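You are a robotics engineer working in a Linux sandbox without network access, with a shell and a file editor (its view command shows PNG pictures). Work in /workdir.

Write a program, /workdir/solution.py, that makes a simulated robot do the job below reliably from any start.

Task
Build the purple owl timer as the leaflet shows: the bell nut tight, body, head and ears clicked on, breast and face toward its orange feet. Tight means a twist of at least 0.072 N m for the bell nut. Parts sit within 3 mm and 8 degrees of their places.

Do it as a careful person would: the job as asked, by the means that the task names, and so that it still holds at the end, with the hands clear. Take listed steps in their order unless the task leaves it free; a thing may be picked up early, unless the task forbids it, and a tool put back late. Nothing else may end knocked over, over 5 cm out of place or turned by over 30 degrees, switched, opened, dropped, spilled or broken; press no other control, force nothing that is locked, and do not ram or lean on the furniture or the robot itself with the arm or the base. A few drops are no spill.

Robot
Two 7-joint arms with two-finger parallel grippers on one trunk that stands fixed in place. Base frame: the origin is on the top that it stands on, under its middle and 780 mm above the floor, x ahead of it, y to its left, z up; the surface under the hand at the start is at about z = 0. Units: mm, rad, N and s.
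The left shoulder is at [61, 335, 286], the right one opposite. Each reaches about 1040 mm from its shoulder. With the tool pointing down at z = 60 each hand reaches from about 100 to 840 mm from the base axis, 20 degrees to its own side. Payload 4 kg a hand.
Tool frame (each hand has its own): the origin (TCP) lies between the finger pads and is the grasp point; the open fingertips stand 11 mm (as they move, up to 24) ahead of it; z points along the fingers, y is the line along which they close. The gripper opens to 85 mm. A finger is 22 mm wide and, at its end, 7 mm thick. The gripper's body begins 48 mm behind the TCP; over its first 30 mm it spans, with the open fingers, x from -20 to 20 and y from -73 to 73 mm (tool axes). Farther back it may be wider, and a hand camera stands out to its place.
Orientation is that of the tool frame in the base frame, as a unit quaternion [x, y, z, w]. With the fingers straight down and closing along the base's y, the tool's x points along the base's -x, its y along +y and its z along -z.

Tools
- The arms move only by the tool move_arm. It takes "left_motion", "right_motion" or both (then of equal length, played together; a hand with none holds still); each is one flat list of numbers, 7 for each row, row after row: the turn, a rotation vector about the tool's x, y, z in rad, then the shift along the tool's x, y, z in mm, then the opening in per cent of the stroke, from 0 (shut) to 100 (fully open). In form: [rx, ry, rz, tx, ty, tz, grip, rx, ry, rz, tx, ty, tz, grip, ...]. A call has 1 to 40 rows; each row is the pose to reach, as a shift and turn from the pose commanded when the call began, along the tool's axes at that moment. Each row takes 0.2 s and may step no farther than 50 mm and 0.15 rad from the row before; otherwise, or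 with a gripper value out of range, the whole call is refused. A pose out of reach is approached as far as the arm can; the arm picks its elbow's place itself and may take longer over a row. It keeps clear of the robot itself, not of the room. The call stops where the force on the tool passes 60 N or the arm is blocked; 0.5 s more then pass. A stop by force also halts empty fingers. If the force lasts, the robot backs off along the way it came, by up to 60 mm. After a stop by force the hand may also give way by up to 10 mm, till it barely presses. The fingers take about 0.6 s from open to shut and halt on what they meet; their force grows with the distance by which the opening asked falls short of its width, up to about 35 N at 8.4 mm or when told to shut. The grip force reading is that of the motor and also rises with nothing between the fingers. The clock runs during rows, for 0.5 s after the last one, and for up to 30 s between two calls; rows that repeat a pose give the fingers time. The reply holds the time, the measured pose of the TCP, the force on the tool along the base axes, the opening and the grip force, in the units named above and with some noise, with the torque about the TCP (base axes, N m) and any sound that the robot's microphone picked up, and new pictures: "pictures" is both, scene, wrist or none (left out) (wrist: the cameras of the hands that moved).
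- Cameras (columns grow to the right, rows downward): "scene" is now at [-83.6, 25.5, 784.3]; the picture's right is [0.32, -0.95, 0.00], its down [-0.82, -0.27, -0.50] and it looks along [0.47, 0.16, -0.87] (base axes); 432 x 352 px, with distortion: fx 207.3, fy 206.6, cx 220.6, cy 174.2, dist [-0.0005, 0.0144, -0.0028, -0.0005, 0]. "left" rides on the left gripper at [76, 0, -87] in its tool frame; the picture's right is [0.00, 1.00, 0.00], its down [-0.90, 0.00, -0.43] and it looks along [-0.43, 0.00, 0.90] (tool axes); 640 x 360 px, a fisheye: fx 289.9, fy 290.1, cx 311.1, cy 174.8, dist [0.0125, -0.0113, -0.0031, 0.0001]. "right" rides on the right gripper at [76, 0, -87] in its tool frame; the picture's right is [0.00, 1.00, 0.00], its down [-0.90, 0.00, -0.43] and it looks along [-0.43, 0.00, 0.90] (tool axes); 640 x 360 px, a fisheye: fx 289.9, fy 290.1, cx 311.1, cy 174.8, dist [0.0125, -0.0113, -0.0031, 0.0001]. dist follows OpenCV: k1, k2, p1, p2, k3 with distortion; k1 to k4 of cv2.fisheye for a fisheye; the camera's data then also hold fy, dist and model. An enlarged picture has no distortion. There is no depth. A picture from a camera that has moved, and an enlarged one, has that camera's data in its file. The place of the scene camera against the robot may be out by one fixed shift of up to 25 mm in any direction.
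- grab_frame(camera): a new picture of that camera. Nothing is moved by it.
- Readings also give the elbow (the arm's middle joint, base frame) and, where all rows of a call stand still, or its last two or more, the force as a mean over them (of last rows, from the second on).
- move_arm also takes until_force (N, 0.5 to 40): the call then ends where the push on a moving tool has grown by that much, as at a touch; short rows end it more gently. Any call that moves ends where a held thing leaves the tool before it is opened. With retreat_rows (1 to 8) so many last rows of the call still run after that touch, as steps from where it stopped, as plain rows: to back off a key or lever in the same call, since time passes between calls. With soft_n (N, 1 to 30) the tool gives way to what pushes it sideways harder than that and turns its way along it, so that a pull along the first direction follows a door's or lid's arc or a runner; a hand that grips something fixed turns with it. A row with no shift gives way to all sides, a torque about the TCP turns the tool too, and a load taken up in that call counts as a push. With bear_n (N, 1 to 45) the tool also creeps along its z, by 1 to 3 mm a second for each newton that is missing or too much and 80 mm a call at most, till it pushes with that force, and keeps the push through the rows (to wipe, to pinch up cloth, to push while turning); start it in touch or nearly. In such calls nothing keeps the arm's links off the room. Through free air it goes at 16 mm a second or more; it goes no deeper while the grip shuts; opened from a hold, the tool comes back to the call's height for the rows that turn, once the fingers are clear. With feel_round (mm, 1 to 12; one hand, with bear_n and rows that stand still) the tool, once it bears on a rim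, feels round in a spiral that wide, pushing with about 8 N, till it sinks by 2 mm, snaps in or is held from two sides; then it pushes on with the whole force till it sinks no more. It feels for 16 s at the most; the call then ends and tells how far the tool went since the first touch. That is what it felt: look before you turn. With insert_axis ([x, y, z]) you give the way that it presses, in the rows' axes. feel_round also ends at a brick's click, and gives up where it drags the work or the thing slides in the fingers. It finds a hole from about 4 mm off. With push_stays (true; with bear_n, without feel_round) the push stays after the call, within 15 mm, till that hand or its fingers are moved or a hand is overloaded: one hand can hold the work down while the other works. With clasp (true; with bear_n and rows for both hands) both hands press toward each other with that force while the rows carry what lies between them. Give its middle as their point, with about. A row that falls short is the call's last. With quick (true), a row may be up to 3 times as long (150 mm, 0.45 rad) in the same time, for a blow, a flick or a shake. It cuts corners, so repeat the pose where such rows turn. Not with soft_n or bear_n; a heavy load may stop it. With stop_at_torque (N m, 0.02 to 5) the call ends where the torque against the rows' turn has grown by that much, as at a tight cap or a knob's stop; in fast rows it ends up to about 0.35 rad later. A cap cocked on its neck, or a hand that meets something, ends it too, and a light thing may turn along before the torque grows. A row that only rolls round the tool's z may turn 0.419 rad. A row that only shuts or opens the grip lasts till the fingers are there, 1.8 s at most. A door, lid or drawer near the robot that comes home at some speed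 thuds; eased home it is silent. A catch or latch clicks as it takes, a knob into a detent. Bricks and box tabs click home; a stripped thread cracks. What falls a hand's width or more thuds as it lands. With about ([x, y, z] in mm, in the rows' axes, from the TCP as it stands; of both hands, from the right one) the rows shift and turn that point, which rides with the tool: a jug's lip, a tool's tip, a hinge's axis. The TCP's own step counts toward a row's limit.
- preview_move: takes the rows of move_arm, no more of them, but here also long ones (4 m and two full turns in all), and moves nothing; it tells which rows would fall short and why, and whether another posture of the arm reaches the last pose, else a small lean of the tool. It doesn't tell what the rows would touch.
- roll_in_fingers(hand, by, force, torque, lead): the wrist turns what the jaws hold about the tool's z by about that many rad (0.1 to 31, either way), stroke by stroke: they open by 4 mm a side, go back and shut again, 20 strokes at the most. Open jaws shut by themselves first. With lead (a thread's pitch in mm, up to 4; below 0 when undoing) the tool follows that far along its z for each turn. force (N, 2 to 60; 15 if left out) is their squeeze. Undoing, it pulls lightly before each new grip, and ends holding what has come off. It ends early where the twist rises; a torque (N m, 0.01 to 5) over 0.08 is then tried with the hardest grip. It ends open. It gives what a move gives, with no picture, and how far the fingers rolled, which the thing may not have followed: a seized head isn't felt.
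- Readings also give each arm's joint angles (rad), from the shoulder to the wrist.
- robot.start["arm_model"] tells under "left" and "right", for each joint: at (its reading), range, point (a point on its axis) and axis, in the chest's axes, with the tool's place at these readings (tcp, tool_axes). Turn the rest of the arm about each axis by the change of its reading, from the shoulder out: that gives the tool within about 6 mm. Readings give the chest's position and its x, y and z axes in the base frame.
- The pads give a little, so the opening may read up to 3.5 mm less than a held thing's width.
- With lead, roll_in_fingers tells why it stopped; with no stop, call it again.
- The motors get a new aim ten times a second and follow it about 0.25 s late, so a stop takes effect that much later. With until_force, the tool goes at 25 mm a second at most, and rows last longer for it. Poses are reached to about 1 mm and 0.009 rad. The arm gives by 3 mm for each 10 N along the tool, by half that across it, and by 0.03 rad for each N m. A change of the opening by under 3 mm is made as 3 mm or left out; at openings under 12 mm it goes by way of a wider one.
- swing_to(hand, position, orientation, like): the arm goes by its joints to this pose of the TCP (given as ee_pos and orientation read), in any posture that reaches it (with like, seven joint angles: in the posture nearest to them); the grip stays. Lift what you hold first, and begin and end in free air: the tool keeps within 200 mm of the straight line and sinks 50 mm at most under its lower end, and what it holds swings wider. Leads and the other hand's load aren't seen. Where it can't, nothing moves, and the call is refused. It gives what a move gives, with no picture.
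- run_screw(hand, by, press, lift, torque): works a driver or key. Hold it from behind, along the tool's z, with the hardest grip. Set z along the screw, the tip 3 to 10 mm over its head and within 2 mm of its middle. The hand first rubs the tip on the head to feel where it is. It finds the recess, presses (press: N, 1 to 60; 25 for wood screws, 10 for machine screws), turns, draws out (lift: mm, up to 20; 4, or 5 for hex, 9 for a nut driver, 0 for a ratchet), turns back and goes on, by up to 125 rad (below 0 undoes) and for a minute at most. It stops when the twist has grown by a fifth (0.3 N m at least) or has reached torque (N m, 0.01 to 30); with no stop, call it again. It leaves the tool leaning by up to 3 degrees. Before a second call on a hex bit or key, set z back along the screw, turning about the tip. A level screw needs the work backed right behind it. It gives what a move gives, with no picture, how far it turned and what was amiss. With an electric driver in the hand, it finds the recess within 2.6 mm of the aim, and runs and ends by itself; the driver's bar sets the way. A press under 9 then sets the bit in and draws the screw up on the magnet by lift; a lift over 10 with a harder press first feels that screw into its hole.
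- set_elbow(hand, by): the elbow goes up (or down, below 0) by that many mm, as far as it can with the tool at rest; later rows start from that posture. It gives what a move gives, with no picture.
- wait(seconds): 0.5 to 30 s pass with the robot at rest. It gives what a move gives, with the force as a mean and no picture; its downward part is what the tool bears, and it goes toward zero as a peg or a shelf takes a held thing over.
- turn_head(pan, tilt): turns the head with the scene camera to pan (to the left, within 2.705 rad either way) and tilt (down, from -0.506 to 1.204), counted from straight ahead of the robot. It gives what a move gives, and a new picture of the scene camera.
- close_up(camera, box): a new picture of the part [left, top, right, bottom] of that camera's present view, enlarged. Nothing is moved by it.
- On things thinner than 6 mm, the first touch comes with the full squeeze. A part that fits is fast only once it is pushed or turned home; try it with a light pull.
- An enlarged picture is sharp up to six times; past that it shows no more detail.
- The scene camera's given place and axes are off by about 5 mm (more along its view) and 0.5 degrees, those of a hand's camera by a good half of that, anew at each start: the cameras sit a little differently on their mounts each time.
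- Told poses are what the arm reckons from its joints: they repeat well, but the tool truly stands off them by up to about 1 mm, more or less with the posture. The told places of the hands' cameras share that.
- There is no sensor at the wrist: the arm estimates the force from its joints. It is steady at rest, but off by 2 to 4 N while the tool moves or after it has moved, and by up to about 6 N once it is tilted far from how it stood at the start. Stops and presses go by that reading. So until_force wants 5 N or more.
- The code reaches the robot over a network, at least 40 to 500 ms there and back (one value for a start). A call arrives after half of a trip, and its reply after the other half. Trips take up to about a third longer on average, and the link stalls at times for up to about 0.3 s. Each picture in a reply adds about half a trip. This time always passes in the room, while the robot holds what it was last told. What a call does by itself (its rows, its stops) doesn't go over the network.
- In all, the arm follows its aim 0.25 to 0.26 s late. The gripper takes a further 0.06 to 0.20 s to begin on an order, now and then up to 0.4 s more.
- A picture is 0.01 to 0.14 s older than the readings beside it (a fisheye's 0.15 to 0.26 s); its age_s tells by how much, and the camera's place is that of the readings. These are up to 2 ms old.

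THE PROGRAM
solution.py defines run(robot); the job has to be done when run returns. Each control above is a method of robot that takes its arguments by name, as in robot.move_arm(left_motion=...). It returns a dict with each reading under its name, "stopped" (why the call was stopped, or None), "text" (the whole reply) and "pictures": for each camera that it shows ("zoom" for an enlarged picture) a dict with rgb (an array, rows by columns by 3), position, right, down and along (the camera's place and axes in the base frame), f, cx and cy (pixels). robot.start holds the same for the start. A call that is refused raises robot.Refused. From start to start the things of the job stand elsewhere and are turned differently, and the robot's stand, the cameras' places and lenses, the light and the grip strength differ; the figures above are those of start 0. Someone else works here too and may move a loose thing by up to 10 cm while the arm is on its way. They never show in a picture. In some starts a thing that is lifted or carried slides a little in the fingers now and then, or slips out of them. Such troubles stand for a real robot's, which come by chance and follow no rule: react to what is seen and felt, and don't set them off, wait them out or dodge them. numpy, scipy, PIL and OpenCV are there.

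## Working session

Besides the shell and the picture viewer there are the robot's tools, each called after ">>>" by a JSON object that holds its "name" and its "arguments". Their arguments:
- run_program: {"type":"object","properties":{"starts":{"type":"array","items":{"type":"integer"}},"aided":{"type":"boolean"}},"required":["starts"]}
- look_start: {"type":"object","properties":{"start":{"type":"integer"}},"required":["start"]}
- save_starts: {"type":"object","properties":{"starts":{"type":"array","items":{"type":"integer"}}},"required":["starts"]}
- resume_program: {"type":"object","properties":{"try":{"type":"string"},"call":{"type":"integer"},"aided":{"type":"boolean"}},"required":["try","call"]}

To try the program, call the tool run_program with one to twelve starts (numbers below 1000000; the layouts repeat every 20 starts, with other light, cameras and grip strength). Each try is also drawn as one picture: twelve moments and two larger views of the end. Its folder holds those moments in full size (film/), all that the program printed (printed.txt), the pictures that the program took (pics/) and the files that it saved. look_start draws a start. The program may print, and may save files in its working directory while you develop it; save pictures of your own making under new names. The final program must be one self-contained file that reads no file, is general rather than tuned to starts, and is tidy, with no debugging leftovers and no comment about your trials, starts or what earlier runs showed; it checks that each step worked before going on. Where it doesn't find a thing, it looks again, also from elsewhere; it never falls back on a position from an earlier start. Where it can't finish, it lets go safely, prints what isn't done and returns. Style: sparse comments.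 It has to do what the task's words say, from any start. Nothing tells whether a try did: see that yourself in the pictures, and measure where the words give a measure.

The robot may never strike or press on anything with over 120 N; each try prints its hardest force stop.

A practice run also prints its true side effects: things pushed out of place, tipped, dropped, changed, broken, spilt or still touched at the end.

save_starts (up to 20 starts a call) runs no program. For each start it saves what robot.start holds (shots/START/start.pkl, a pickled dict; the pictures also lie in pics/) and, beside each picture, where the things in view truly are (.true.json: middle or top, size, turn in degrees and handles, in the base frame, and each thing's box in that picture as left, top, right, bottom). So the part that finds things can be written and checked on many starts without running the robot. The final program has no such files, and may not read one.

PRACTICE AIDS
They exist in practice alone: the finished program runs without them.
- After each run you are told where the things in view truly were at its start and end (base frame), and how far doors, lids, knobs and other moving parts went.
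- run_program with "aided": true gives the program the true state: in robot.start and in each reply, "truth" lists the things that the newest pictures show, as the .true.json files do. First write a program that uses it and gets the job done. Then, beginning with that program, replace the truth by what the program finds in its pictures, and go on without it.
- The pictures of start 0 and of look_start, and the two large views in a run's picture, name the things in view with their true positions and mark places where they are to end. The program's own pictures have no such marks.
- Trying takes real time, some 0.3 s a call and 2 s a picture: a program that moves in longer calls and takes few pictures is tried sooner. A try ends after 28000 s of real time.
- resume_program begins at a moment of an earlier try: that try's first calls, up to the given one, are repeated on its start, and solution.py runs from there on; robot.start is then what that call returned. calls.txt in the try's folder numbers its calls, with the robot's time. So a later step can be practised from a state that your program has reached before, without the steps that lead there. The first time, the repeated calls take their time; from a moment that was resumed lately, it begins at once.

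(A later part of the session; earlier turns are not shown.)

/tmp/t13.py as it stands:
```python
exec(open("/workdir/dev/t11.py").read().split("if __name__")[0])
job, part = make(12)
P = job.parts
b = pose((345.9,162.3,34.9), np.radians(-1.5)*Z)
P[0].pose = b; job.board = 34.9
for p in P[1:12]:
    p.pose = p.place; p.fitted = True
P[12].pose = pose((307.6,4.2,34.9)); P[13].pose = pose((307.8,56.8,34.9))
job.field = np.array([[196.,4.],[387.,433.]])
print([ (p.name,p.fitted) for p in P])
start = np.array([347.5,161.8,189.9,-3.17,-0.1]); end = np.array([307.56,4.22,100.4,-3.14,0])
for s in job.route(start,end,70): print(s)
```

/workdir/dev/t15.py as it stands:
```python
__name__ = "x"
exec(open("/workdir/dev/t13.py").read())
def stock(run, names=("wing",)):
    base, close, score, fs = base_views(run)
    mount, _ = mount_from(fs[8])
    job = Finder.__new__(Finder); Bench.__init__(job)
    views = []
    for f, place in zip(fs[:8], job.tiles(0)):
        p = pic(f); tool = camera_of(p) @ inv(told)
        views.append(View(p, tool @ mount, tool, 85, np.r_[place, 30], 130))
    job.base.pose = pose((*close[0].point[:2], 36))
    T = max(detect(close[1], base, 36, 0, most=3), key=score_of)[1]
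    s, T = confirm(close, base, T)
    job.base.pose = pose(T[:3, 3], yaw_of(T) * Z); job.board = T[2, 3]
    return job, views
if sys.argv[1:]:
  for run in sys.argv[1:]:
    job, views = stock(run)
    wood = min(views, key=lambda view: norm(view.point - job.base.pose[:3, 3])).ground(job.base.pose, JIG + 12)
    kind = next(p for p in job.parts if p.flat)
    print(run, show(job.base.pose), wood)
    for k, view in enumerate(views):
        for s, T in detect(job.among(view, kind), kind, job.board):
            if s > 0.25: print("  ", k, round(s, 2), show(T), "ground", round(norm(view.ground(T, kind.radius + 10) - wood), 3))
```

```bash
cd /workdir; cat src/d_parts.py src/e_bench.py
```

```text
# ---------------------------------------------------------------- the parts

def across(*degrees):
    return np.radians([half + d for half in (0, 180) for d in degrees])


ANY_YAW = across(*range(0, 180, 6))
HALF_TURN = pose(turn=np.pi * Z)
STEEPEST = np.radians(61)
DOUBTFUL, CLEAR = 0.3, 0.42


class Grip(NamedTuple):
    """The pads meet the part's axis at height, aside of their middle and back from their tips, at an angle to it."""
    width: float
    height: float
    angle: float
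    aside: float
    back: float
    yaws: np.ndarray

    def suits(self, T):
        return abs(abs(self.angle) - lean_of(T)) < STEEPEST

    def spots(self, T):
        axis = T[:3, 2]
        lying = np.hypot(*axis[:2]) > 0.2
        for yaw in np.arctan2(axis[1], axis[0]) + across(0) if lying else yaw_of(T) + self.yaws:
            lean = np.arctan2(axis @ (np.cos(yaw), np.sin(yaw), 0), axis[2])
            spot = np.r_[apply(T, self.height * Z), yaw, wrap(self.angle + lean)]
            spot[:3] = apply(tool_at(spot), (-self.aside, 0, self.back - fingertip(self.width)))
            yield spot


class Part:
    """top and side: width and height of the grip when it stands and when it lies; yaws: its grips, if it has a front.

    drops: heights over the seat to let go at; slack: how far over its seat it may rest before it is fastened."""

    def __init__(self, name, shape, colour, parent=None, seat=(0, 0, 0), top=(0, 0), side=None, yaws=None,
                 drops=(0,), slack=0, snaps=False, leans=(0, 100, 180), underside=None):
        self.name, self.shape, self.colour, self.parent, self.seat = name, shape, colour, parent, pose(seat)
        self.top, self.side, self.yaws, self.drops, self.slack, self.snaps = top, side, yaws, drops, slack, snaps
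        self.radius, self.height = norm(shape.cloud[:, :2], axis=1).max(), shape.cloud[:, 2].max()
        self.middle, self.size = self.height / 2 * Z, np.hypot(self.radius, self.height / 2)
        self.round, self.large = yaws is None, self.size > 33
        self.flat, self.threaded = name == "wing", name == "bell nut"
        self.leans, self.underside, self.flip = leans, underside or colour, pose(2 * self.middle, np.pi * X)
        self.pose, self.fitted, self.snapped = None, parent is None, False

    @property
    def place(self):
        return self.parent.pose @ self.seat

    @property
    def cloud(self):
        return apply(self.pose, self.shape.cloud)

    def shows(self, T):
        return self.underside if lean_of(T) > 2.3 else self.colour

    def resting(self, yaw, lean, level):
        """Its pose, with its middle over the origin, when it leans so on that level."""
        T = pose(turn=yaw * Z) @ pose(turn=lean * X) @ pose(-self.middle)
        return pose((level - apply(T, self.shape.cloud)[:, 2].min()) * Z) @ T

    def grips(self, target):
        """The ways to hold it on its way to target, each with a cost."""
        grips, final = [], np.allclose(target, self.place)
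        if lean_of(self.pose) < 0.3 and lean_of(target) < 0.3:
            (width, height), yaws = self.top, ANY_YAW if self.round else self.yaws
            grips += [(12 * abs(tilt) + (tilt < 0), Grip(width, height + 4 + 9 * np.sin(abs(tilt)), tilt, 0, 4, yaws))
                      for tilt in ([0] if self.threaded and final else np.radians(range(-24, 25, 6)))]
        if not (grips and final):
            yaws, backs = (across(90), (0, 1.5)) if self.flat else (across(*range(0, 180, 30)), (2.5, 4.5, 7))
            grips += [(6 / (back + 1) + abs(aside) / 7 + 4 * bool(grips), Grip(*self.side, angle, aside, back, yaws))
                      for angle in np.radians(range(-180, 180, 10)) for aside in (-7, 0, 7) for back in backs]
        return [(cost, grip) for cost, grip in grips if grip.suits(self.pose) and grip.suits(target)]


def leaflet():
    """The base, then the other parts in the order in which they go on."""
    grey, brass, purple = (0.02, 0.03), (0.25, 0.85), (0.32, -0.45)
    base = Part("base", base_shape(), grey, yaws=across(0), leans=(0,))
    body = Part("body", body_shape(), purple, base, (0, 0, 16), (54, 52), (54, 55.5), ANY_YAW,
                slack=4.5, snaps=True, leans=(0, 30, 90, 110, 180))
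    head = Part("head", head_shape(), purple, body, (0, 0, 54), (56, 12), (56, 21), across(0),
                slack=3.5, snaps=True, leans=(0, 30, 95, 170))
    gears = [Part(f"{name} gear", sleeve_shape(6, 13, 2.2, 3.15, teeth), colour, base, (*PINS[name], PLATE),
                  (12, 4.5), (2 * teeth - 1, 2), drops=(5, 10, 13), slack=16, leans=(0, 98, 109, 180))
             for name, teeth, colour in (("white", 8.5, grey), ("red", 7.5, (0.78, 0.15)), ("gold", 9.5, brass))]
    return [
        base, *gears,
        Part("spring barrel", sleeve_shape(11, 13, 3.4, 4.3, 12.5), (-0.05, -0.1), base, (0, 0, PLATE),
             (22, 6), (24, 3), drops=(9, 12), slack=16, underside=brass),
        Part("bridge", bridge_shape(), brass, base, (0, 0, 35), (17, 4.5), (17, 8), across(-10, -5, 0, 5, 10),
             slack=4.5, leans=(0, 30, 100, 180)),
        Part("bell", bell_shape(), grey, base, (0, 0, 39.6), (42, 1.3), (42, 3), slack=7,
             leans=(0, 30, 70, 180)),
        Part("bell nut", sleeve_shape(8.8, 11, 3.2, 4.1), brass, base, (0, 0, 49.6), (17.6, 2), (17.6, 5.5),
             slack=8, leans=(0, 90)),
        body,
        *[Part("wing", wing_shape(), (0.25, -0.2), body, (0, y, 16), (6, 34), (26, 22), across(0),
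               slack=6, leans=(0, 90, 60))
          for y in (44.6, -44.6)],
        head,
        *[Part("ear", ear_shape(), (0.57, 0.77), head, (0, y, 38), (13.8, 1.5), (13.8, 4),
               slack=6, snaps=True, leans=(0, 90, 115))
          for y in (13.5, -13.5)]]


def judge(view, part, T):
    """How well the part's edges and colour at T agree with the view, 0 to 1."""
    hues = view.hues(apply(T, part.shape.cloud * (0.75, 0.75, 1)))
    if len(hues) < 0.4 * len(part.shape.cloud):
        return 0.0
    return match(view, part.shape, T) * np.sqrt(np.percentile(likeness(hues, part.shows(T)), 70))


def detect(view, part, level, lean=0, most=None):
    """(score, pose) for the likeliest patches of the view, as the part leaning by so many degrees on this level."""
    turns = np.radians(range(0, 360, 15))
    yaws = turns[:1] if part.round and lean % 180 == 0 else turns
    rests = [part.resting(yaw, np.radians(lean), level) for yaw in yaws]
    step, span, tries = 0.7 + part.size / 25, 4 + 0.4 * part.size, min(len(rests) + 2, 5)
    spread = (9, 9, 3, 0.2, 0.2, 0.3) if lean else (9, 9, 0, 0, 0, 0.3 * (not part.round))
    girth = (0.4 if part.flat and not lean else 0.8) * part.size
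    seeds = view.patches(part.shows(rests[0]), girth * view.scale(pose(view.point)))
    middles = view.on_level(seeds, apply(rests[0], part.middle)[2])
    near = (abs(middles - view.point)[:, :2].max(1) < 0.85 * view.radius) & ~view.blocked(middles)
    blockers, found = view.blockers, []
    for middle in middles[near][:most or (4 if lean else 16 if part.round else 6)]:
        guesses = [pose(middle * (1, 1, 0)) @ T for T in rests]
        view.blockers = blockers[:1]
        T, _ = fit([view], part.shape, guesses, (span, span, 0, 0, 0, 0), spread, step=step, tries=tries)
        if lean and not (part.round or part.flat):
            T, _ = fit([view], part.shape, [T @ pose(turn=a * Z) for a in turns], (4, 4, 0, 0, 0, 0), spread, step=step)
        view.blockers = blockers
        found.append((judge(view, part, T), T))
    return found


def turned(view, part, T):
    """T with the turn about the part's own axis that the view shows, and its match."""
    return fit([view], part.shape, [T], (0, 0, 0, 0, 0, 0.25), (0.3, 0.3, 0.3, 0, 0, 0.2), frame=T, step=0.3)


def confirm(views, part, T):
    """(score, pose) for a guess from the first view, once the second has told how far off it is."""
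    ray, tip = unit(apply(T, part.middle) - views[0].camera[:3, 3]), 0.1 * (part.parent is not None)
    spread = (9, 9, 9, tip, tip, 0.2 * (lean_of(T) > 0.3 or not part.round))
    T, score = fit(views[::-1], part.shape, [pose(d * ray) @ T for d in np.arange(-50, 50, 2)], (2, 2, 0, 0, 0, 0),
                   spread, step=1)
    if part.large and score > DOUBTFUL:  # its round outline fits at any turn
        T = max((T @ pose(turn=a * Z) for a in np.radians(range(0, 360, 4))),
                key=lambda turned: sum(match(view, part.shape, turned) for view in views))
        T, _ = fit(views, part.shape, [T], np.zeros(6), spread)
    if part.threaded and T[:3, 2] @ part.pose[:3, 2] < 0:  # its two ends look alike
        T = T @ part.flip
    return np.mean([judge(view, part, T) for view in views]), T


def recognise(views, part):
    """The best (score, pose) for part in two close views. A clear match with it standing comes first."""
    level, found = part.cloud[:, 2].min(), [confirm(views, part, part.pose)]
    for lean in part.leans:
        for pair in (views, views[::-1]):
            found += [confirm(pair, part, T) for _, T in detect(pair[0], part, level, lean, most=3)]
            standing = [(score, T) for score, T in found if score > CLEAR and lean_of(T) < 0.3]
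            if standing:
                return max(standing, key=score_of)
    return max(found, key=score_of)


# ---------------------------------------------------------------- the board, and ways over it

WORK_AREA = (230, -80), (400, 430)
JIG, STRAY = 56, 100


class Option(NamedTuple):
    cost: float
    spot: np.ndarray
    index: int
    drop: float


class Plan(NamedTuple):
    cost: float
    hand: Hand
    grip: Grip
    index: int
    pick: np.ndarray
    put: np.ndarray
    drop: float


class Bench:
    """What is known of the board and the things on it. The field is the part of it that the kit spans."""

    def __init__(self):
        self.parts = leaflet()
        self.base = self.parts[0]
        self.fixtures = np.zeros((0, 3))
        self.board, self.field = 30.0, np.array(WORK_AREA, float)

    def others(self, part):
        return [p for p in self.parts if p is not part and p.pose is not None]

    def obstacles(self, but):
        return np.concatenate([self.fixtures, *[p.cloud for p in self.others(but)]])

    def add_fixtures(self):
        """Notes the jig round the base and the wings' holders."""
        jig = Shape()
        for k, z in itertools.product((1, -1), (5, 11)):
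            for x0, x1, y0, y1 in ((39, 46, 0, 8), (-8, 8, 39, 46), (-51, -34, 19, 26)):
                jig.line(*[(x, k * y, z) for x, y in ((x0, y0), (x1, y0), (x1, y1), (x0, y1), (x0, y0))])
        holder = Shape().line(*[(x, y, 12) for y in (-7, 0, 7) for x in (-11, 11)])
        self.fixtures = np.concatenate([apply(self.base.pose, jig.cloud),
                                        *[apply(p.pose, holder.cloud) for p in self.others(None) if p.flat]])

    def taken(self, part, T):
        """Whether part at T would lie where another part is."""
        middle, cloud = apply(T, part.middle), apply(T, part.shape.cloud)
        for other in self.others(part):
            apart = norm((apply(other.pose, other.middle) - middle)[:2])
            if other.fitted:
                upper = apply(inv(other.pose), cloud[cloud[:, 2] > middle[2]])
                if part.name == other.name and apart < 9 or other.shape.share_inside(upper) > 0.4:
                    return True
            elif apart < 0.8 * other.radius or norm((other.cloud - middle)[:, :2], axis=1).min() < 4:
                return True
        return False

    def outside(self, points):
        return norm(points[..., :2] - np.clip(points[..., :2], *self.field), axis=-1)

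    def overhang(self, points):
        """How far these points would have to rise to be safe from whatever may stand round the field."""
        unseen = np.minimum(20 * np.sqrt(np.maximum(self.outside(points) - 30, 0)), 240)
        return (self.board + unseen - points[:, 2]).max()

    def tiles(self, margin):
        """Places to look at, so as to cover the field and this much more."""
        xs, ys = (np.linspace(a - margin, b + margin, 2 + int((b - a + 2 * margin) / 200)) for a, b in self.field.T)
        return [np.array([x, y]) for k, x in enumerate(xs) for y in ys[::1 if k % 2 else -1]]

    def free_places(self, part):
        """The three barest places in the field."""
        points = self.obstacles(part)[::3, :2]
        grid = np.array(list(itertools.product(*[np.arange(a, b + 1, 10) for a, b in self.field.T])))
        room = np.array([min(norm(points - p, axis=1).min(), part.radius + 45) for p in grid])
        room -= 0.12 * norm(grid - self.field.mean(0), axis=1)
        for _ in range(3):
            best = grid[np.argmax(room)]
            room[norm(grid - best, axis=1) < 60] = -np.inf
            yield np.r_[best, self.board]

    def heights(self, corner, held):
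        """A map, in cells of 4 mm, of the heights to stay over. Someone may move a loose part at any time."""
        heights, points = np.full((600, 600), self.board + (0 if held else 48)), self.obstacles(held)
        np.maximum.at(heights, tuple(np.clip((points[:, :2] - corner) / 4, 0, 599).astype(int).T), points[:, 2])
        heights, (x, y) = ndimage.maximum_filter(heights, 5), np.ogrid[:600, :600]
        for part in self.parts:
            if part is not held and not part.fitted:
                a, b = (x, y) if part.pose is None else (part.pose[:2, 3] - corner) / 4
                within = (x - a) ** 2 + (y - b) ** 2 < ((STRAY + part.radius) / 4) ** 2
                heights = np.maximum(heights, within * (self.board + part.height - 5))
        return heights

    def risk(self, way, part):
        """Grows with the way's length and height, and with the loose things that part passes over."""
        over = sum(norm(way[1:, :2] - p.pose[:2, 3], axis=1) < p.radius + part.radius + 5
                   for p in self.others(part) if not p.fitted)
        return (way[1:, 2] - self.board + 0.06 * part.radius ** 2 * over) @ norm(np.diff(way[:, :2], axis=0), axis=1)

    def route(self, start, end, part=None, grasp=None, width=None):
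        """The stops of a low way between two spots that passes over everything; part is in the hand."""
        corner = np.minimum(start[:2], end[:2]) - 600
        heights = self.heights(corner, part)
        cloud = np.vstack([hand_cloud(round(width)), apply(grasp, part.shape.cloud)] if part else
                          [hand_cloud(opening) for opening in (15, 50, 85)])

        def need(spot):
            q = apply(tool_at(spot), cloud)
            rise = (heights[tuple(((q[:, :2] - corner) / 4).astype(int).T)] - q[:, 2]).max()
            return spot[2] + (rise + 10 if part else max(rise + 20, self.overhang(q)))

        def through(via):
            way = np.array([start, *path(start, [via, end], 16, 0.16)])
            needs = np.array([need(spot) for spot in way])
            needs = np.maximum([max(start[2], needs[0]), *needs[:-1]], [*needs[1:], max(end[2], needs[-1])]).clip(needs)
            way[:, 2] = np.minimum(np.maximum.accumulate(needs), np.maximum.accumulate(needs[::-1])[::-1])
            return way

        middle, side = (start + end) / 2, np.r_[np.cross(Z, unit((end - start)[:3] * (1, 1, 0))), 0, 0]
        way = through(middle)
        if part:
            vias = [middle + d * side for d in (45, -45, 90, -90, 130, -130)]
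            detours = [through(via) for via in vias if self.outside(via) == 0]
            way = min([way, *detours], key=lambda w: self.risk(w, part))
        bends = norm(np.diff(way, 2, axis=0), axis=1) > 0.01
        return [way[0], *way[1:-1][bends], way[-1], end]

    def site(self, part, T):
        """T, the level that part rests on there, and the points of what stands round it."""
        level, points = apply(T, part.shape.cloud)[:, 2].min(), self.obstacles(part)
        return T, level, points[(norm(points[:, :2] - T[:2, 3], axis=1) < 200) & (points[:, 2] > level - 3)]

    def options(self, site, grip, opening, drops):
        """The grip's spots that are open to a hand at this site."""
        T, level, points = site
        for index, spot in enumerate(grip.spots(T)):
            if abs(spot[4]) > STEEPEST:
                continue
            outer = apply(tool_at(spot), hand_cloud(round(grip.width)))
            cost, drop = min([(8 / (clearance(tool_at(above(spot, drop)), opening, points) + 0.01) + 0.2 * drop, drop)
                              for drop in drops if outer[:, 2].min() + drop > level - 0.5], default=(np.inf, 0))
            exposed = max(self.overhang(outer), 0) * (0.02 + 0.15 * (abs(spot[4]) > 0.45))
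            cost += exposed + 2 * spot[4] ** 2 - 0.2 * drops[0]
            if cost < 14:
                yield Option(cost, above(spot, drop), index, drop)

    def plans(self, part, targets, drops, hands, busy):
        """The ways to bring part to one of the targets, the best first."""
        plans, upright = [], lean_of(part.pose) < 0.2 and lean_of(targets[0]) < 0.2
        own, start, sites = part.cloud, self.site(part, part.pose), [self.site(part, T) for T in targets]
        for cost, grip in part.grips(targets[0]):
            picks = [pick for pick in self.options(start, grip, grip.width + 12, (0,))
                     if clearance(tool_at(pick.spot), grip.width + 8, own) > 0]
            puts = [put for site in sites if picks for put in self.options(site, grip, grip.width + 5, drops)]
            for hand in hands if puts else ():
                (a, starts), (b, ends) = hand.weigh(picks), hand.weigh(puts)
                turn = abs(ends[:, 3] - starts[:, 3:4])
                total = (a + 0.2 * abs(starts[:, 3] - hand.spot[3]))[:, None] + b + 0.3 * turn + (turn > 0.06)
                plans += [Plan(cost + total[i, j] + (hand is not busy), hand, grip, picks[i].index, starts[i], ends[j],
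                               puts[j].drop) for i, j in zip(*np.nonzero(total < 20))
                          if part.round or not upright or picks[i].index == puts[j].index]
        return sorted(plans, key=lambda plan: plan.cost)
```

```bash
cd /workdir; cat src/f_find.py; cat dev/t13.py
```

```text
# ---------------------------------------------------------------- finding things

PATIENCE = 3300  # seconds on the robot's clock


class Finder(Bench):
    def __init__(self, robot):
        super().__init__()
        self.robot, self.hands = robot, [Hand(robot, side) for side in ("left", "right")]
        self.hand, self.held, self.grasp = self.hands[0], None, None

    def travel(self, end, opening=None):
        hand = self.hand
        for _ in range(3):
            stops = self.route(hand.spot, end, self.held, self.grasp, hand.width)
            if opening and stops[0][2] > hand.spot[2] + 5:
                hand.move(stops[0], rest=0)
            feel = stops[-2][2] > end[2] + 15
            arrived = hand.move(*stops[:len(stops) - feel], opening=opening, pace=22 if self.held else 45)
            if arrived and (not feel or hand.lower(end, 9, 5) < 3):
                return
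            if arrived or hand.reply["stopped"] or norm(hand.reading("ft_force")) > 9:
                hand.move(above(hand.spot, 30), pace=15)
                raise Trouble(f"the {hand.side} hand met something on its way")
        raise Trouble(f"the {hand.side} arm fell short")

    def use(self, hand):
        """Parks the other arm and makes this one the working hand."""
        if hand is not self.hand:
            self.hand.park()
        self.hand = hand

    def calibrate(self):
        for offset in ((-40, 0), (-40, 80), (-40, -70), (-10, 130), (-70, 40)):
            spot = self.hand.eased(np.r_[apply(self.base.pose, (*offset, 105)), yaw_of(self.base.pose) + np.pi, 0])
            if not self.hand.calibrated and self.hand.reaches(*self.route(self.hand.spot, spot)):
                self.travel(spot, 60)
                self.hand.calibrate()

    def hover(self, point, turn=0.0, along=None, close=False):
        """Brings a hand to point, or as near as one gets safely; or aside of it, to look at it along a line."""
        if self.hand.reply["t"] > PATIENCE:
            raise TimeoutError("it takes too long")
        hands = sorted(self.hands, key=lambda hand: hand is not self.hand)
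        for share, hand, rise in itertools.product((0, 0.2, 0.4, 0.6), hands, (0, 50, 100)):
            place = point + share * (np.array(PARKS[hand.side]) - point) * (1, 1, 0)
            spot = np.r_[place, hand.easy_yaw(place) + turn, 0]
            if along is not None:
                spot[3] += wrap(2 * (along - spot[3])) / 2
                spot[:3] = apply(tool_at(spot), 40 * X)
            spot[2] += max(rise, self.overhang(apply(tool_at(spot), hand_cloud(85))))
            if hand.strain(spot) < 0.6:
                self.use(hand)
                if close:
                    self.calibrate()
                if hand.reaches(*self.route(hand.spot, spot)):
                    return self.travel(spot, 85)
        raise Trouble("no hand gets near enough to look")

    def headroom(self, part):
        tops = [p.cloud[:, 2].max() for p in [part, *self.others(part)] if norm((p.pose - part.pose)[:2, 3]) < 110]
        return max(*tops, self.board + 50) + 40

    def tile(self, place, turn):
        self.hover(np.r_[place, self.board + 245], turn)
        return self.hand.look(np.r_[place, self.board], 130)

    def among(self, view, part):
        """The view, with the other parts in it as things that may hide part."""
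        view.blockers[1:] = [(p.shape, p.pose) for p in self.others(part)
                             if norm(p.pose[:2, 3] - view.point[:2]) < 1.4 * view.radius + p.radius + p.height]
        return view

    def view(self, part, margin):
        return self.among(self.hand.look(apply(part.pose, part.middle), part.size + margin), part)

    def survey(self):
        for hand in self.hands:
            hand.park()
        base = self.base
        for turn, places in [(0, self.tiles(0)), (1.2, self.tiles(80))]:
            self.board, self.field, base.pose = 30, np.array(WORK_AREA, float), None
            views = {self.tile(place, turn): self.hand for place in places}
            seen = [found for view in views for found in detect(view, base, self.board)]
            for score, base.pose in sorted(seen, key=score_of)[:-4:-1]:
                if score > 0.2 and self.inspect(base):
                    self.board = base.pose[2, 3]
                    for view, hand in views.items():
                        view.camera = view.tool @ hand.mount
                    return self.take_stock(views)
        raise Trouble("the base is nowhere to be seen")

    def take_stock(self, views):
        """Places the parts by their clearest matches; large ones first, as bits of them resemble small ones."""
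        wood = min(views, key=lambda view: norm(view.point - self.base.pose[:3, 3])).ground(self.base.pose, JIG + 12)
        for _, group in itertools.groupby(sorted(self.parts[1:], key=lambda p: -p.size), lambda p: max(p.size, 15)):
            group = list(group)
            seen = [(score, T, kind.name) for kind in {p.name: p for p in group}.values() for view in views
                    for score, T in detect(self.among(view, kind), kind, self.board)
                    if score > DOUBTFUL and norm((T - self.base.pose)[:2, 3]) > JIG
                    and norm(view.ground(T, kind.radius + 10) - wood) < 0.13]
            for _, T, name in sorted(seen, key=score_of, reverse=True):
                for part in group:
                    if part.name == name and part.pose is None and not self.taken(part, T):
                        part.pose = T
        places = np.array([p.pose[:2, 3] for p in self.others(None)])
        self.field = np.array([places.min(0), places.max(0)])
        self.add_fixtures()

    def inspect(self, part, margin=25):
        """Takes part's pose from two close views. Returns how well they bear it out."""
        middle, views = apply(part.pose, part.middle), []
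        for turn in (-0.7, 0.7):
            self.hover(np.r_[middle[:2], self.headroom(part)], turn, close=True)
            views.append(self.view(part, margin))
        score, T = recognise(views, part)
        if score < DOUBTFUL or not part.fitted and self.taken(part, T):
            return 0.0
        foot = self.board if abs(T[2, 3] - self.board) < 2 and part is not self.base else T[2, 3]
        part.pose = pose((*T[:2, 3], foot), yaw_of(T) * Z) if lean_of(T) < 0.15 else T
        return score

    def leads(self, part):
        """Poses at which a lost part may be, each with the margin to look round it."""
        last = self.base.pose[:2, 3]
        if part.pose is not None:
            last = part.pose[:2, 3]
            yield part.pose, 25
        for turn, margin in ((0, 0), (1.2, 60)):
            followed = []
            for k, place in enumerate([last, *sorted(self.tiles(margin), key=lambda p: norm(p - last))]):
                part.pose = None
                view = self.among(self.tile(place, turn), part)
                seen = [(score + 0.1 * (lean == 0), T) for lean in part.leans
                        for score, T in detect(view, part, self.board, lean)
                        if score > DOUBTFUL and not self.taken(part, T) and self.outside(T[:3, 3]) < 120]
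                for _, T in sorted(seen, key=score_of, reverse=True)[:4]:
                    if all(norm((T - other)[:2, 3]) > 10 + part.size for other in followed):
                        followed.append(T)
                        yield T, 25
                if k == 0:
                    yield part.place, 45

    def find(self, part):
        """Follows the leads till one is clear, else takes the best. Returns whether there was any."""
        best = (0.0, None)
        for part.pose, margin in self.leads(part):
            best = max(best, (self.inspect(part, margin), part.pose), key=score_of)
            if best[0] > CLEAR:
                break
        part.pose = best[1]
        return part.pose is not None

    def find_owl(self):
        """Looks whether what is built so far has been shifted."""
        anchor = [part for part in self.parts if part.fitted and part.large][-1]
        before = anchor.pose
        score, seen, anchor.pose = self.inspect(anchor, 60), anchor.pose, before
        if score > CLEAR and lean_of(seen) < 0.1 and norm((seen - before)[:2, 3]) > 2:
            yaw = yaw_of(before) + wrap(2 * (yaw_of(seen) - yaw_of(before))) / 2
            self.shift(pose((*seen[:2, 3], before[2, 3]), yaw * Z) @ inv(before))

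    def shift(self, change):
        self.fixtures = apply(change, self.fixtures)
        for part in self.parts:
            if part.fitted:
                part.pose = rigid(change @ part.pose)

    def face(self, part):
        """Settles, from a slanting view of its front or back, which way a standing body or head faces."""
        self.hover(np.r_[part.pose[:2, 3], self.headroom(part)], along=yaw_of(part.pose), close=True)
        vote = faces_front(self.view(part, 10), part.shape, part.pose)
        if abs(vote) < 0.25:
            raise Trouble("its front can't be told from its back")
        part.pose = part.pose if vote > 0 else part.pose @ HALF_TURN

    def measure(self, part, shift):
        """Takes part's place from a close view, if it is there. What is fitted to it goes along."""
        view, turn = self.view(part, shift + 6), 0.12 * (not part.round or lean_of(part.pose) > 0.3)
        span, spread = (0, 0.01) if part.fitted else (turn, 3 * turn)
        seen, score = fit([view], part.shape, [part.pose], (shift, shift, 0, 0, 0, span), (9, 9, 0, 0, 0, spread),
                          step=1 if part.radius > 20 else 0.6)
        if score < DOUBTFUL:
            return False
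        if part.fitted:
            self.shift(seen @ inv(part.pose))
        else:
            part.pose = seen
        return True
exec(open("/workdir/dev/load.py").read())
import json, glob
start = pickle.load(open(sorted(glob.glob("/workdir/shots/*/start.pkl"))[0], "rb"))
tool0 = pose(start["left_ee_pos"], Rotation.from_quat(start["left_orientation"]).as_rotvec())
told = inv(tool0) @ camera_of(start["pictures"]["left"])
def pic(f):
    return dict(json.load(open(f[:-3] + "json")), rgb=cv2.imread(f)[:, :, ::-1].copy())
def mount_from(f):
    p = pic(f); tool = camera_of(p) @ inv(told)
    view, fingers = View(p, tool @ told, tool, 60.3, apply(tool, 5 * Z), 44), finger_shape(60.3)
    view.blockers, fingers.prisms = [], []
    seen, score = fit([view], fingers, [view.tool], (9, 9, 13, 0, 0, 0), (4, 4, 6, 0.005, 0.005, 0.005), frame=view.camera, step=0.8, tries=6)
    return inv(seen) @ view.camera, score
def base_views(run):
    fs = sorted(glob.glob(f"/workdir/runs/{run}/pics/*zoom.png"))
    mount, score = mount_from(fs[8])
    base = leaflet()[0]; views = []
    for f in fs[9:11]:
        p = pic(f); tool = camera_of(p) @ inv(told)
        views.append(View(p, tool @ mount, tool, 85, np.r_[tool[:2, 3], 60], base.size + 25))
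    return base, views, score, fs
show = lambda T: f"{T[:3, 3].round(1)} yaw {np.degrees(yaw_of(T)):.1f}"
if __name__ == "__main__":
    base, views, score, fs = base_views("031_start401")
    print("calibration", score)
    for f in fs[:8]:
        p = pic(f); tool = camera_of(p) @ inv(told)
        v = View(p, tool @ told, tool, 85, np.r_[tool[:2, 3], 30], 130)
        for s, T in detect(v, base, 30):
            if s > 0.2: print(f[-12:], round(s, 2), show(T))
    for z in (28, 30, 32, 36):
        base.pose = pose((343, 163, z))
        s, T = confirm(views, base, base.pose); print("z", z, "confirm", round(s, 2), show(T))
        for pair in (views, views[::-1]):
            for s0, T0 in detect(pair[0], base, z, 0, most=3):
                s, T = confirm(pair, base, T0); print("   ", round(s0, 2), show(T0), "->", round(s, 2), show(T))
```

```bash
cd /workdir; cat src/b_view.py src/g_job.py
```

```text
# ---------------------------------------------------------------- fitting shapes to pictures

def camera_of(picture):
    T = pose(picture["position"])
    T[:3, :3] = Rotation.from_matrix(np.c_[picture["right"], picture["down"], picture["along"]]).as_matrix()
    return T


def likeness(hue, colour):
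    """1 where a hue (log red / green, log green / blue) is this colour, falling to 0."""
    return np.exp(-0.5 * (((hue - np.array(colour)) / (0.25, 0.4)) ** 2).sum(-1))


class View:
    """An undistorted picture of the ball round point, with its camera's pose and what may block the sight."""

    def __init__(self, picture, camera, tool, width, point, radius):
        self.rgb, self.f, self.point, self.radius = picture["rgb"], picture["f"], point, radius
        self.centre = np.array([picture["cx"], picture["cy"]])
        self.camera, self.tool, self.width = camera, tool, width
        self.blockers = [(finger_shape(width), tool)]
        logs = np.log(cv2.GaussianBlur(self.rgb.astype(np.float32), (0, 0), 0.9) + 15)
        self.tones = np.dstack([0.6 * logs.mean(2), logs[..., 0] - logs[..., 1], logs[..., 1] - logs[..., 2]])

    def project(self, points):
        q = (points - self.camera[:3, 3]) @ self.camera[:3, :3]
        return self.centre + self.f * q[..., :2] / np.maximum(q[..., 2:], 1)

    def inside(self, uv):
        (rows, columns, _), u, v = self.rgb.shape, uv[..., 0], uv[..., 1]
        return (u > 3) & (u < columns - 4) & (v > 3) & (v < rows - 4)

    def on_level(self, uv, z):
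        """The points at height z that these pixels show."""
        rays = np.c_[(uv - self.centre) / self.f, np.ones(len(uv))] @ self.camera[:3, :3].T
        return self.camera[:3, 3] + rays * (z - self.camera[2, 3]) / rays[:, 2:]

    def hues(self, points):
        u, v = np.rint(self.project(points[~self.blocked(points)])).astype(int).T
        return self.tones[v, u, 1:]

    def ground(self, T, radius):
        """The usual hue on a circle round T."""
        hues = self.hues(apply(T, Shape().ring(0 * Z, radius).points[0]))
        return np.median(hues, 0) if len(hues) else np.full(2, np.inf)

    def patches(self, colour, radius):
        """The pixels in the middle of patches of about this colour and size, the clearest first."""
        inner = cv2.GaussianBlur(self.tones[::4, ::4], (0, 0), 0.4 * radius / 4)
        around = [ndimage.shift(inner, 0.45 * radius * np.array([np.cos(a), np.sin(a), 0]), order=0, mode="nearest")
                  for a in np.arange(8) * np.pi / 4]
        contrast = np.sort(norm((inner - around) * (0.5, 1, 1), axis=3), axis=0)[1]
        clear = likeness(inner[..., 1:], colour) * contrast / (contrast + 0.2)
        v, u = np.nonzero((clear == ndimage.maximum_filter(clear, int(radius / 4) * 2 + 1)) & (clear > 0.1))
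        return 4 * np.c_[u, v][np.argsort(-clear[v, u])]

    def scale(self, T):
        return self.f / norm(T[:3, 3] - self.camera[:3, 3])

    def blocked(self, points):
        hidden = ~self.inside(self.project(points))
        for shape, T in self.blockers:
            hidden |= shape.hides(apply(inv(T), points), apply(inv(T), self.camera[:3, 3]))
        return hidden

    def edges(self, shape, T):
        points, tangents = shape.edges(apply(inv(T), self.camera[:3, 3]))
        seen = ~self.blocked(apply(T, points))
        return points[seen], tangents[seen]

    def draw(self, poses, points, tangents):
        """Pixels and pixel normals of edge samples, for one pose or a stack of them."""
        turn = np.swapaxes(poses[..., :3, :3], -1, -2)
        world = points @ turn + poses[..., None, :3, 3]
        uv = self.project(world)
        return uv, unit(self.project(world + 0.05 * tangents @ turn) - uv)[..., ::-1] * (1, -1)

    @functools.lru_cache(maxsize=6)
    def gradients(self, blur):
        smooth = cv2.GaussianBlur(self.tones, (0, 0), blur)
        gx, gy = (cv2.Sobel(smooth, -1, *d, scale=(blur + 0.5) / 8) for d in ((1, 0), (0, 1)))
        return [cv2.transform(product, np.ones((1, 3))).ravel() for product in (gx * gx, 2 * gx * gy, gy * gy)]

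    def support(self, uv, normals, blur):
        """0 to 1 for each sample: how clearly the picture has an edge there that runs the same way."""
        ok = self.inside(uv)
        pixels = (np.rint(uv) @ (1, self.rgb.shape[1]) * ok).astype(int)
        xx, xy, yy = (a[pixels] for a in self.gradients(1.25 ** np.clip(round(np.log(blur) / np.log(1.25)), -1, 8)))
        across = abs(xx * normals[..., 0] ** 2 + xy * normals[..., 0] * normals[..., 1] + yy * normals[..., 1] ** 2)
        across, along = np.sqrt(across), np.sqrt(abs(xx + yy - across))
        return ok * np.maximum(across - 1.5 * along, 0) / (across + 0.02)

    def offsets(self, uv, normals, reach):
        """Distance along each normal to the best edge within reach, and its weight."""
        steps = np.arange(-reach - 1.5, reach + 1.51, 0.5)
        q = (uv[:, None] + steps[:, None] * normals[:, None]).astype(np.float32)
        line = cv2.remap(self.tones, q[..., 0], q[..., 1], cv2.INTER_LINEAR, borderMode=cv2.BORDER_REPLICATE)
        slope, steps = norm(line[:, 4:] - line[:, :-4], axis=2), steps[2:-2]
        k = np.clip(np.argmax(slope * np.exp(-0.5 * (steps / reach) ** 2), 1), 1, len(steps) - 2)
        a, b, c = (slope[np.arange(len(k)), k + i] for i in (-1, 0, 1))
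        shift = np.clip(0.5 * (a - c) / np.minimum(a - 2 * b + c, -1e-6), -1, 1)
        return steps[k] + 0.5 * shift, np.minimum(b / 0.12, 1) * ((b >= a) & (b >= c))


def nudged(frame, twists, T):
    """T moved by twists (shift, turn) that are given in frame."""
    twists = np.asarray(twists, float)
    moves = np.zeros(twists.shape[:-1] + (4, 4))
    moves[..., :3, :3] = Rotation.from_rotvec(twists[..., 3:]).as_matrix()
    moves[..., :3, 3], moves[..., 3, 3] = twists[..., :3], 1
    return frame @ moves @ inv(frame) @ T


def refine(sights, T, frame, spread, start, reaches):
    """Draws the edge samples of each view onto its edges; spread tells how freely each twist may go."""
    twist, free = np.array(start, float), np.nonzero(spread)[0]
    prior = np.diag(1 / np.asarray(spread, float)[free] ** 2)
    for reach in reaches:
        trials, rows = nudged(frame, twist + np.vstack([np.zeros(6), 1e-4 * np.eye(6)[free]]), T), []
        for view, samples in sights:
            uv, normals = view.draw(trials, *samples)
            rows.append((((uv[1:] - uv[0]) * normals[0]).sum(2).T / 1e-4, *view.offsets(uv[0], normals[0], reach)))
        jacobian, offsets, weights = map(np.concatenate, zip(*rows))
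        step = np.zeros(len(free))
        for _ in range(5):
            w = weights / (1 + ((offsets - jacobian @ step) / (0.35 * reach)) ** 2)
            step = np.linalg.solve(jacobian.T * w @ jacobian + prior, jacobian.T * w @ offsets - prior @ twist[free])
        twist[free] += step
    return rigid(nudged(frame, twist, T))


def match(view, shape, T):
    samples = view.edges(shape, T)
    return view.support(*view.draw(T, *samples), 1).mean() if len(samples[0]) >= 15 else 0.0


def faces_front(view, shape, T):
    """Above 0 where the pale patches of a purple part lie as T has them, below 0 where they lie opposite."""
    votes, eye = 0, apply(inv(T), view.camera[:3, 3])
    for k in (1, -1):
        points = shape.pale * (k, k, 1)
        facing = ((unit(points * (1, 1, 0)) + 0.15 * Z) * unit(eye - points)).sum(1) > 0.35
        hues = view.hues(apply(T, points[facing]))
        votes += k * np.sign(0.2 - hues[:, 0] + hues[:, 1]).sum()
    return votes / len(shape.pale)


def fit(views, shape, guesses, span, spread, frame=None, step=0.5, tries=3):
    """Searches +-span around each guess in the first view, then refines in all. Returns the pose and its match.

    span and spread are twists in frame, or along the base's axes if there is none."""
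    view, starts = views[0], []
    blur = 0.45 * step * view.scale(guesses[0])
    for T in guesses:
        pivot, samples = pose(T[:3, 3]) if frame is None else frame, view.edges(shape, T)
        if len(samples[0]) < 15:
            continue
        size = max(norm(apply(inv(pivot) @ T, samples[0]), axis=1).mean(), 5)
        steps = np.r_[[step] * 3, [step / size] * 3]
        grid = np.array(list(itertools.product(*[d * np.arange(-(s // d), s // d + 1) for s, d in zip(span, steps)])))
        few = [a[::1 + len(a) // 160] for a in samples]
        scores = np.concatenate([view.support(*view.draw(nudged(pivot, some, T), *few), blur).mean(1)
                                 for some in np.array_split(grid, 1 + len(grid) // 1500)])
        for _ in range(1 + (tries - 1) // len(guesses)):
            starts.append((scores.max(), T, pivot, grid[np.argmax(scores)]))
            scores[(abs(grid - starts[-1][3]) < 2.5 * steps).all(1)] = 0
    best, reach = (guesses[0], 0.0), float(np.clip(round(2.5 * blur), 3, 8))
    for score, T, pivot, start in sorted(starts, key=score_of, reverse=True)[:tries]:
        sights = [(v, v.edges(shape, nudged(pivot, start, T))) for v in views]
        if score > 0 and all(len(samples[0]) >= 15 for _, samples in sights):
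            found = refine(sights, T, pivot, spread, start, (reach, reach, 3, 2, 2))
            best = max(best, (found, np.mean([match(v, shape, found) for v in views])), key=lambda b: b[1])
    return best


# ---------------------------------------------------------------- the job

class Job(Finder):
    def plan(self, part, targets, drops=(0,)):
        """The best way to one of the targets that an arm can follow, or None. Its hand becomes the working one."""
        plans = self.plans(part, targets, drops, self.hands, self.hand)
        for hand in dict.fromkeys(plan.hand for plan in plans):
            self.use(hand)
            self.calibrate()
            failed = []
            for plan in (plan for plan in plans if plan.hand is hand):
                angles = np.r_[plan.pick[3], plan.put[3], 3 * plan.pick[4]]
                if len(failed) < 25 and all(norm(angles - other) > 0.3 for other in failed):
                    carry = self.route(plan.pick, plan.put, part, inv(tool_at(plan.pick)) @ part.pose, plan.grip.width)
                    if hand.reaches(*self.route(hand.spot, plan.pick), *carry):
                        return plan
                    failed.append(angles)
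        return None

    def rise(self, part):
        """How far the hand has to go up to be clear of part."""
        return part.cloud[:, 2].max() - apply(self.hand.tool, hand_cloud(round(self.hand.width)))[:, 2].min()

    def pick(self, part, plan):
        """Takes part. Returns False if it turns out to face another way than the plan supposed."""
        hand, grip = self.hand, plan.grip
        rise = part.cloud[:, 2].max() - apply(tool_at(plan.pick), hand_cloud(round(grip.width)))[:, 2].min()
        self.travel(above(plan.pick, rise + 22), grip.width + 14)
        if not self.measure(part, 12):
            raise Trouble("it is not where it was")
        spot = list(grip.spots(part.pose))[plan.index]
        spot[3] = plan.pick[3] + wrap(spot[3] - plan.pick[3])
        if abs(spot[3] - plan.pick[3]) > 0.5:
            return False
        hand.go(above(spot, rise + 8), rest=0)
        if hand.lower(spot, 9, 5) > 2.5:
            raise Trouble("the hand met something on its way down")
        if not -4.5 < hand.shut() - grip.width < 3:
            raise Trouble("the fingers missed it")
        self.held, self.grasp, hand.sounds = part, inv(hand.tool) @ part.pose, []
        self.grasp[1, 3] -= apply(self.grasp, grip.height * Z)[1]
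        return True

    def check_grasp(self):
        """Takes from a picture how the held part lies between the fingers."""
        part = self.held
        part.pose = self.hand.tool @ self.grasp
        view = self.view(part, 8)
        guess = view.tool @ self.grasp
        seen, score = fit([view], part.shape, [guess], (4, 0, 4, 0, 0.2, 0), (3, 0.4, 3, 0, 0.15, 0),
                          frame=view.tool @ pose(fingertip(view.width) * Z), step=0.6)
        if part.shape.pale is not None:
            seen, score = turned(view, part, seen)
            seen[2, 3] = min(seen[2, 3], guess[2, 3])  # one view tells distance poorly, and nothing slides upward
        if score > 0.4:
            self.grasp = inv(view.tool) @ seen

    def let_go(self, spare=5):
        hand, part = self.hand, self.held
        part.pose, self.held = hand.tool @ self.grasp, None
        hand.move(opening=max(hand.width + spare + 1, 13), rest=2)
        hand.move(above(hand.spot, self.rise(part) + 4), pace=8, rest=0)

    def set_down(self, spot):
        self.travel(above(spot, 14))
        self.hand.lower(above(spot, -2), 6)
        self.let_go(20)

    def stages(self, part, attempt):
        """Sets of poses to bring part to, the most helpful first, with the heights to let it go at."""
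        yield [pose(turn=yaw_of(self.base.pose) * Z)], (0,)
        for lean in () if part.flat else (0.35, 0.6):  # from these it tips upright
            yield [part.resting(yaw, lean, 0) for yaw in across(0, 45, 90, 135)], (0,)
        if lean_of(part.pose) > 2:
            yield [part.resting(yaw, 1.7, 0) for yaw in across(0, 45, 90, 135)], (0, 4, 8)
        yield [part.resting(2 * attempt, lean_of(part.pose), 0)], (0, 4)

    def rearrange(self, part, attempt):
        """Brings part to a bare place, and as near to standing as one move allows."""
        for (poses, drops), place in itertools.product(self.stages(part, attempt), self.free_places(part)):
            plan = self.plan(part, [pose(place) @ T for T in poses], drops)
            if plan:
                if self.pick(part, plan):
                    self.set_down(plan.put)
                    if self.inspect(part) == 0:
                        raise Trouble("it did not stay where it was put")
                return
        raise Trouble("no hand can take it")

    def aim(self, target, yaw):
        """The spot that has the held part at target; a round part is held at this yaw."""
        spot = spot_of(target @ inv(self.grasp), yaw)
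        if self.held.round:
            spot[3] = yaw
        spot[:3] = 0
        spot[:3] = target[:3, 3] - apply(tool_at(spot), self.grasp[:3, 3])
        return spot

    def insert(self, part, plan, attempt):
        """Brings the held part down onto its seat, or as near to it as the plan lets it go. Returns that spot."""
        hand, points = self.hand, self.obstacles(part)
        if part.flat and abs(wrap(yaw_of(part.place @ inv(self.grasp)) - plan.put[3])) > np.pi / 2:
            self.grasp = self.grasp @ HALF_TURN
        entry = points[norm(points[:, :2] - part.place[:2, 3], axis=1) < part.radius + 3, 2].max() - part.place[2, 3]
        yaw, tilt = plan.put[3:]
        ahead = np.clip(30 + part.radius / 3 - 100 * tilt, -30, 60) * np.array([np.cos(yaw), np.sin(yaw), 0, 0, 0])
        self.travel(above(plan.put, entry - plan.drop + 20) + ahead)
        part.pose = hand.tool @ self.grasp
        if not self.measure(part.parent, 3) and attempt < 2:
            raise Trouble(f"the {part.parent.name} is not where it was")
        self.travel(above(self.aim(part.place, yaw), entry + 8))
        if abs(plan.grip.angle) > 0.45 or part.shape.pale is not None:
            self.check_grasp()
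        for dx, dy in ((0, 0), (1.3, 0), (-1.3, 0), (0, 1.3), (0, -1.3), (2.6, 0), (-2.6, 0)):
            spot = self.aim(pose(apply(pose(turn=yaw * Z), (dx, dy, 0))) @ part.place, yaw)
            hand.go(above(spot, hand.spot[2] - spot[2]), pace=5)
            left = hand.lower(above(spot, plan.drop - 2)) + plan.drop - 2
            if left < part.slack:
                return spot
            hand.go(above(hand.spot, 8), pace=5)
        raise Trouble("it does not go on")

    def click(self, part):
        """Pushes harder step by step till the held part snaps in, then eases off."""
        hand = self.hand
        for _ in range(10):
            if hand.sounds[-1:] in ([], ["pop"]) and hand.load < 38:
                hand.move(above(hand.spot, -2), pace=1)
        for _ in range(3):
            if hand.load > 6:
                hand.move(above(hand.spot, 0.35 * (hand.load - 3)))
        part.snapped, hand.sounds = part.snapped or bool(set(hand.sounds) - {"pop"}), []
        if not part.snapped:
            raise Trouble("it does not click")

    def screw(self, part, spot):
        hand, tight = self.hand, False
        for _ in range(8):
            if hand.width > part.top[0] + 3:
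                hand.opening = hand.width
                hand.go(np.r_[spot[:2], spot[2] + 2.5, hand.spot[3:]], pace=3)
            by, torque = (0.6, 0.14) if tight else (16, 0.1)
            hand.reply = self.robot.roll_in_fingers(hand=hand.side, by=by, lead=1.0, torque=torque, force=25)
            hand.resync()
            stopped = "twist" in str(hand.reply["stopped"])
            if tight and stopped:
                return
            tight = stopped
        raise Trouble("it does not come tight")

    def check_seat(self, part):
        """Looks whether part sits as it should. One that has been heard or felt home can at worst sit askew."""
        part.pose = part.place
        self.measure(part.parent, 3)
        part.pose = part.place
        view = self.view(part, 14)
        seen, score = fit([view], part.shape, [part.pose], (1, 1, 12, 0, 0, 0),
                          (0.7, 0.7, 9, 0.01, 0.01, 0.05 * (not part.round)))
        if not (part.fitted or score > DOUBTFUL and -5 < seen[2, 3] - part.place[2, 3] < 2.6):
            raise Trouble("it is not on its seat")
        if part.shape.pale is not None:
            seen, score = turned(view, part, seen)
            twist = wrap(yaw_of(seen) - yaw_of(part.pose)) * (score > CLEAR)
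            part.pose, part.fitted = part.pose @ pose(turn=twist * Z), abs(twist) < 0.09
            if not part.fitted:
                raise Trouble("it sits askew")
        part.fitted = True

    def assemble(self, part, attempt):
        fastened = part.snaps or part.threaded
        if part.flat and part.pose[:3, 0] @ part.place[:3, 0] < 0:
            part.pose = part.pose @ HALF_TURN
        error = inv(part.place) @ part.pose
        there = norm(error[:2, 3]) < 2 and error[2, 3] < (part.slack if fastened else 2) and lean_of(error) < 0.1
        if there and not fastened and (part.round or abs(yaw_of(error)) < 0.1):
            part.pose, part.fitted = part.place, True
            return
        standing = lean_of(part.pose) < 0.3
        if standing and part.shape.pale is not None:
            self.face(part)
        plan = self.plan(part, [part.place], part.drops) if standing or part.flat else None
        if plan is None:
            return self.rearrange(part, attempt)
        if not self.pick(part, plan):
            return
        hand = self.hand
        if there and fastened:
            spot = self.aim(part.place, hand.spot[3] if part.round else plan.put[3])
            hand.go(np.r_[hand.spot[:3], spot[3], hand.spot[4]])
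        else:
            spot = self.insert(part, plan, attempt)
            if part.threaded and hand.tool[2, 3] < spot[2] + 2:
                self.grasp = self.grasp @ part.flip
                raise Trouble("it slides over the thread, so it is upside down")
        if part.snaps:
            self.click(part)
        if part.threaded:
            self.screw(part, spot)
        self.let_go()
        if part.snaps and "pop" in hand.sounds:
            raise Trouble("it came off again")
        part.fitted = fastened
        self.travel(above(hand.spot, 22), 70)
        self.check_seat(part)

    def free_hand(self):
        """Sets down what the hand still holds, opens it and lifts it."""
        hand, part = self.hand, self.held
        for place in self.free_places(part) if part else ():
            if self.held and hand.opening == 0 and hand.width > 3:
                part.pose = hand.tool @ self.grasp
                foot = np.r_[apply(part.pose, part.middle)[:2], part.cloud[:, 2].min()]
                with contextlib.suppress(Trouble):
                    self.set_down(hand.spot + np.r_[place - foot, 0, 0])
        if self.held:
            part.pose, self.held = hand.tool @ self.grasp, None
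        hand.move(opening=max(hand.width + 6, 20), rest=2)
        hand.move(above(hand.spot, 40), pace=10, rest=0)
        hand.park()

    def fit_on(self, part):
        """Fits part, looking for it anew after any trouble. Returns whether it is on."""
        lost, troubles = part.pose is None or part.shape.pale is not None, collections.Counter()
        for attempt in range(14):
            try:
                if lost and troubles:
                    self.find_owl()
                if lost and not self.find(part):
                    print(f"The {part.name} is nowhere to be seen.")
                    break
                lost = False
                self.assemble(part, attempt)
            except (Trouble, self.robot.Refused) as trouble:
                print(f"Fitting the {part.name}: {trouble}.")
                self.free_hand()
                lost = True
                troubles[str(trouble)] += 1
            if part.fitted or 6 in troubles.values():
                break
        return part.fitted


def run(robot):
    job = Job(robot)
    try:
        job.survey()
        for part in job.parts[1:]:
            if not job.fit_on(part):
                break
    except (Trouble, TimeoutError, robot.Refused) as trouble:
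        print(f"Stopped: {trouble}.")
    finally:
        with contextlib.suppress(robot.Refused):
            job.free_hand()
    missing = [part.name for part in job.parts if not part.fitted]
    print("Not fitted: " + ", ".join(missing) if missing else "The owl timer is built.")
```

```bash
cd /workdir; cat /tmp/o1.txt /tmp/o2.txt | wc -l; time python dev/t15.py 031_start401
```

```text
12
031_start401 [344.6 161.4  36.9] yaw 0.3 [0.17 0.33]
   0 0.26 [146.5 500.4  36.9] yaw -0.4 ground 0.112
   0 0.33 [336.9 483.7  36.9] yaw 0.3 ground 0.056
   2 0.28 [309.8 171.4  36.9] yaw -102.1 ground 0.016
   4 0.5 [384.4   5.5  36.9] yaw -177.5 ground 0.025
   4 0.4 [491.   38.5  36.9] yaw -106.4 ground 0.314
   4 0.32 [457.8  39.7  36.9] yaw 88.4 ground 0.307
   4 0.32 [ 485.  -129.7   36.9] yaw -1.2 ground 0.326
   5 0.33 [463.3 134.1  36.9] yaw -87.1 ground 0.283
   5 0.59 [385.4   6.9  36.9] yaw -0.4 ground 0.036
   6 0.25 [506.8 301.6  36.9] yaw 89.2 ground 0.256
   7 0.29 [498.8 338.5  36.9] yaw 103.2 ground 0.262
   7 0.39 [383.4 441.4  36.9] yaw -179.7 ground 0.048
   7 0.26 [347.6 408.4  36.9] yaw -139.7 ground 0.374
   7 0.25 [347.8 408.7  36.9] yaw -140.4 ground 0.37
real	0m26.517s
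user	0m17.349s
sys	0m0.156s
```

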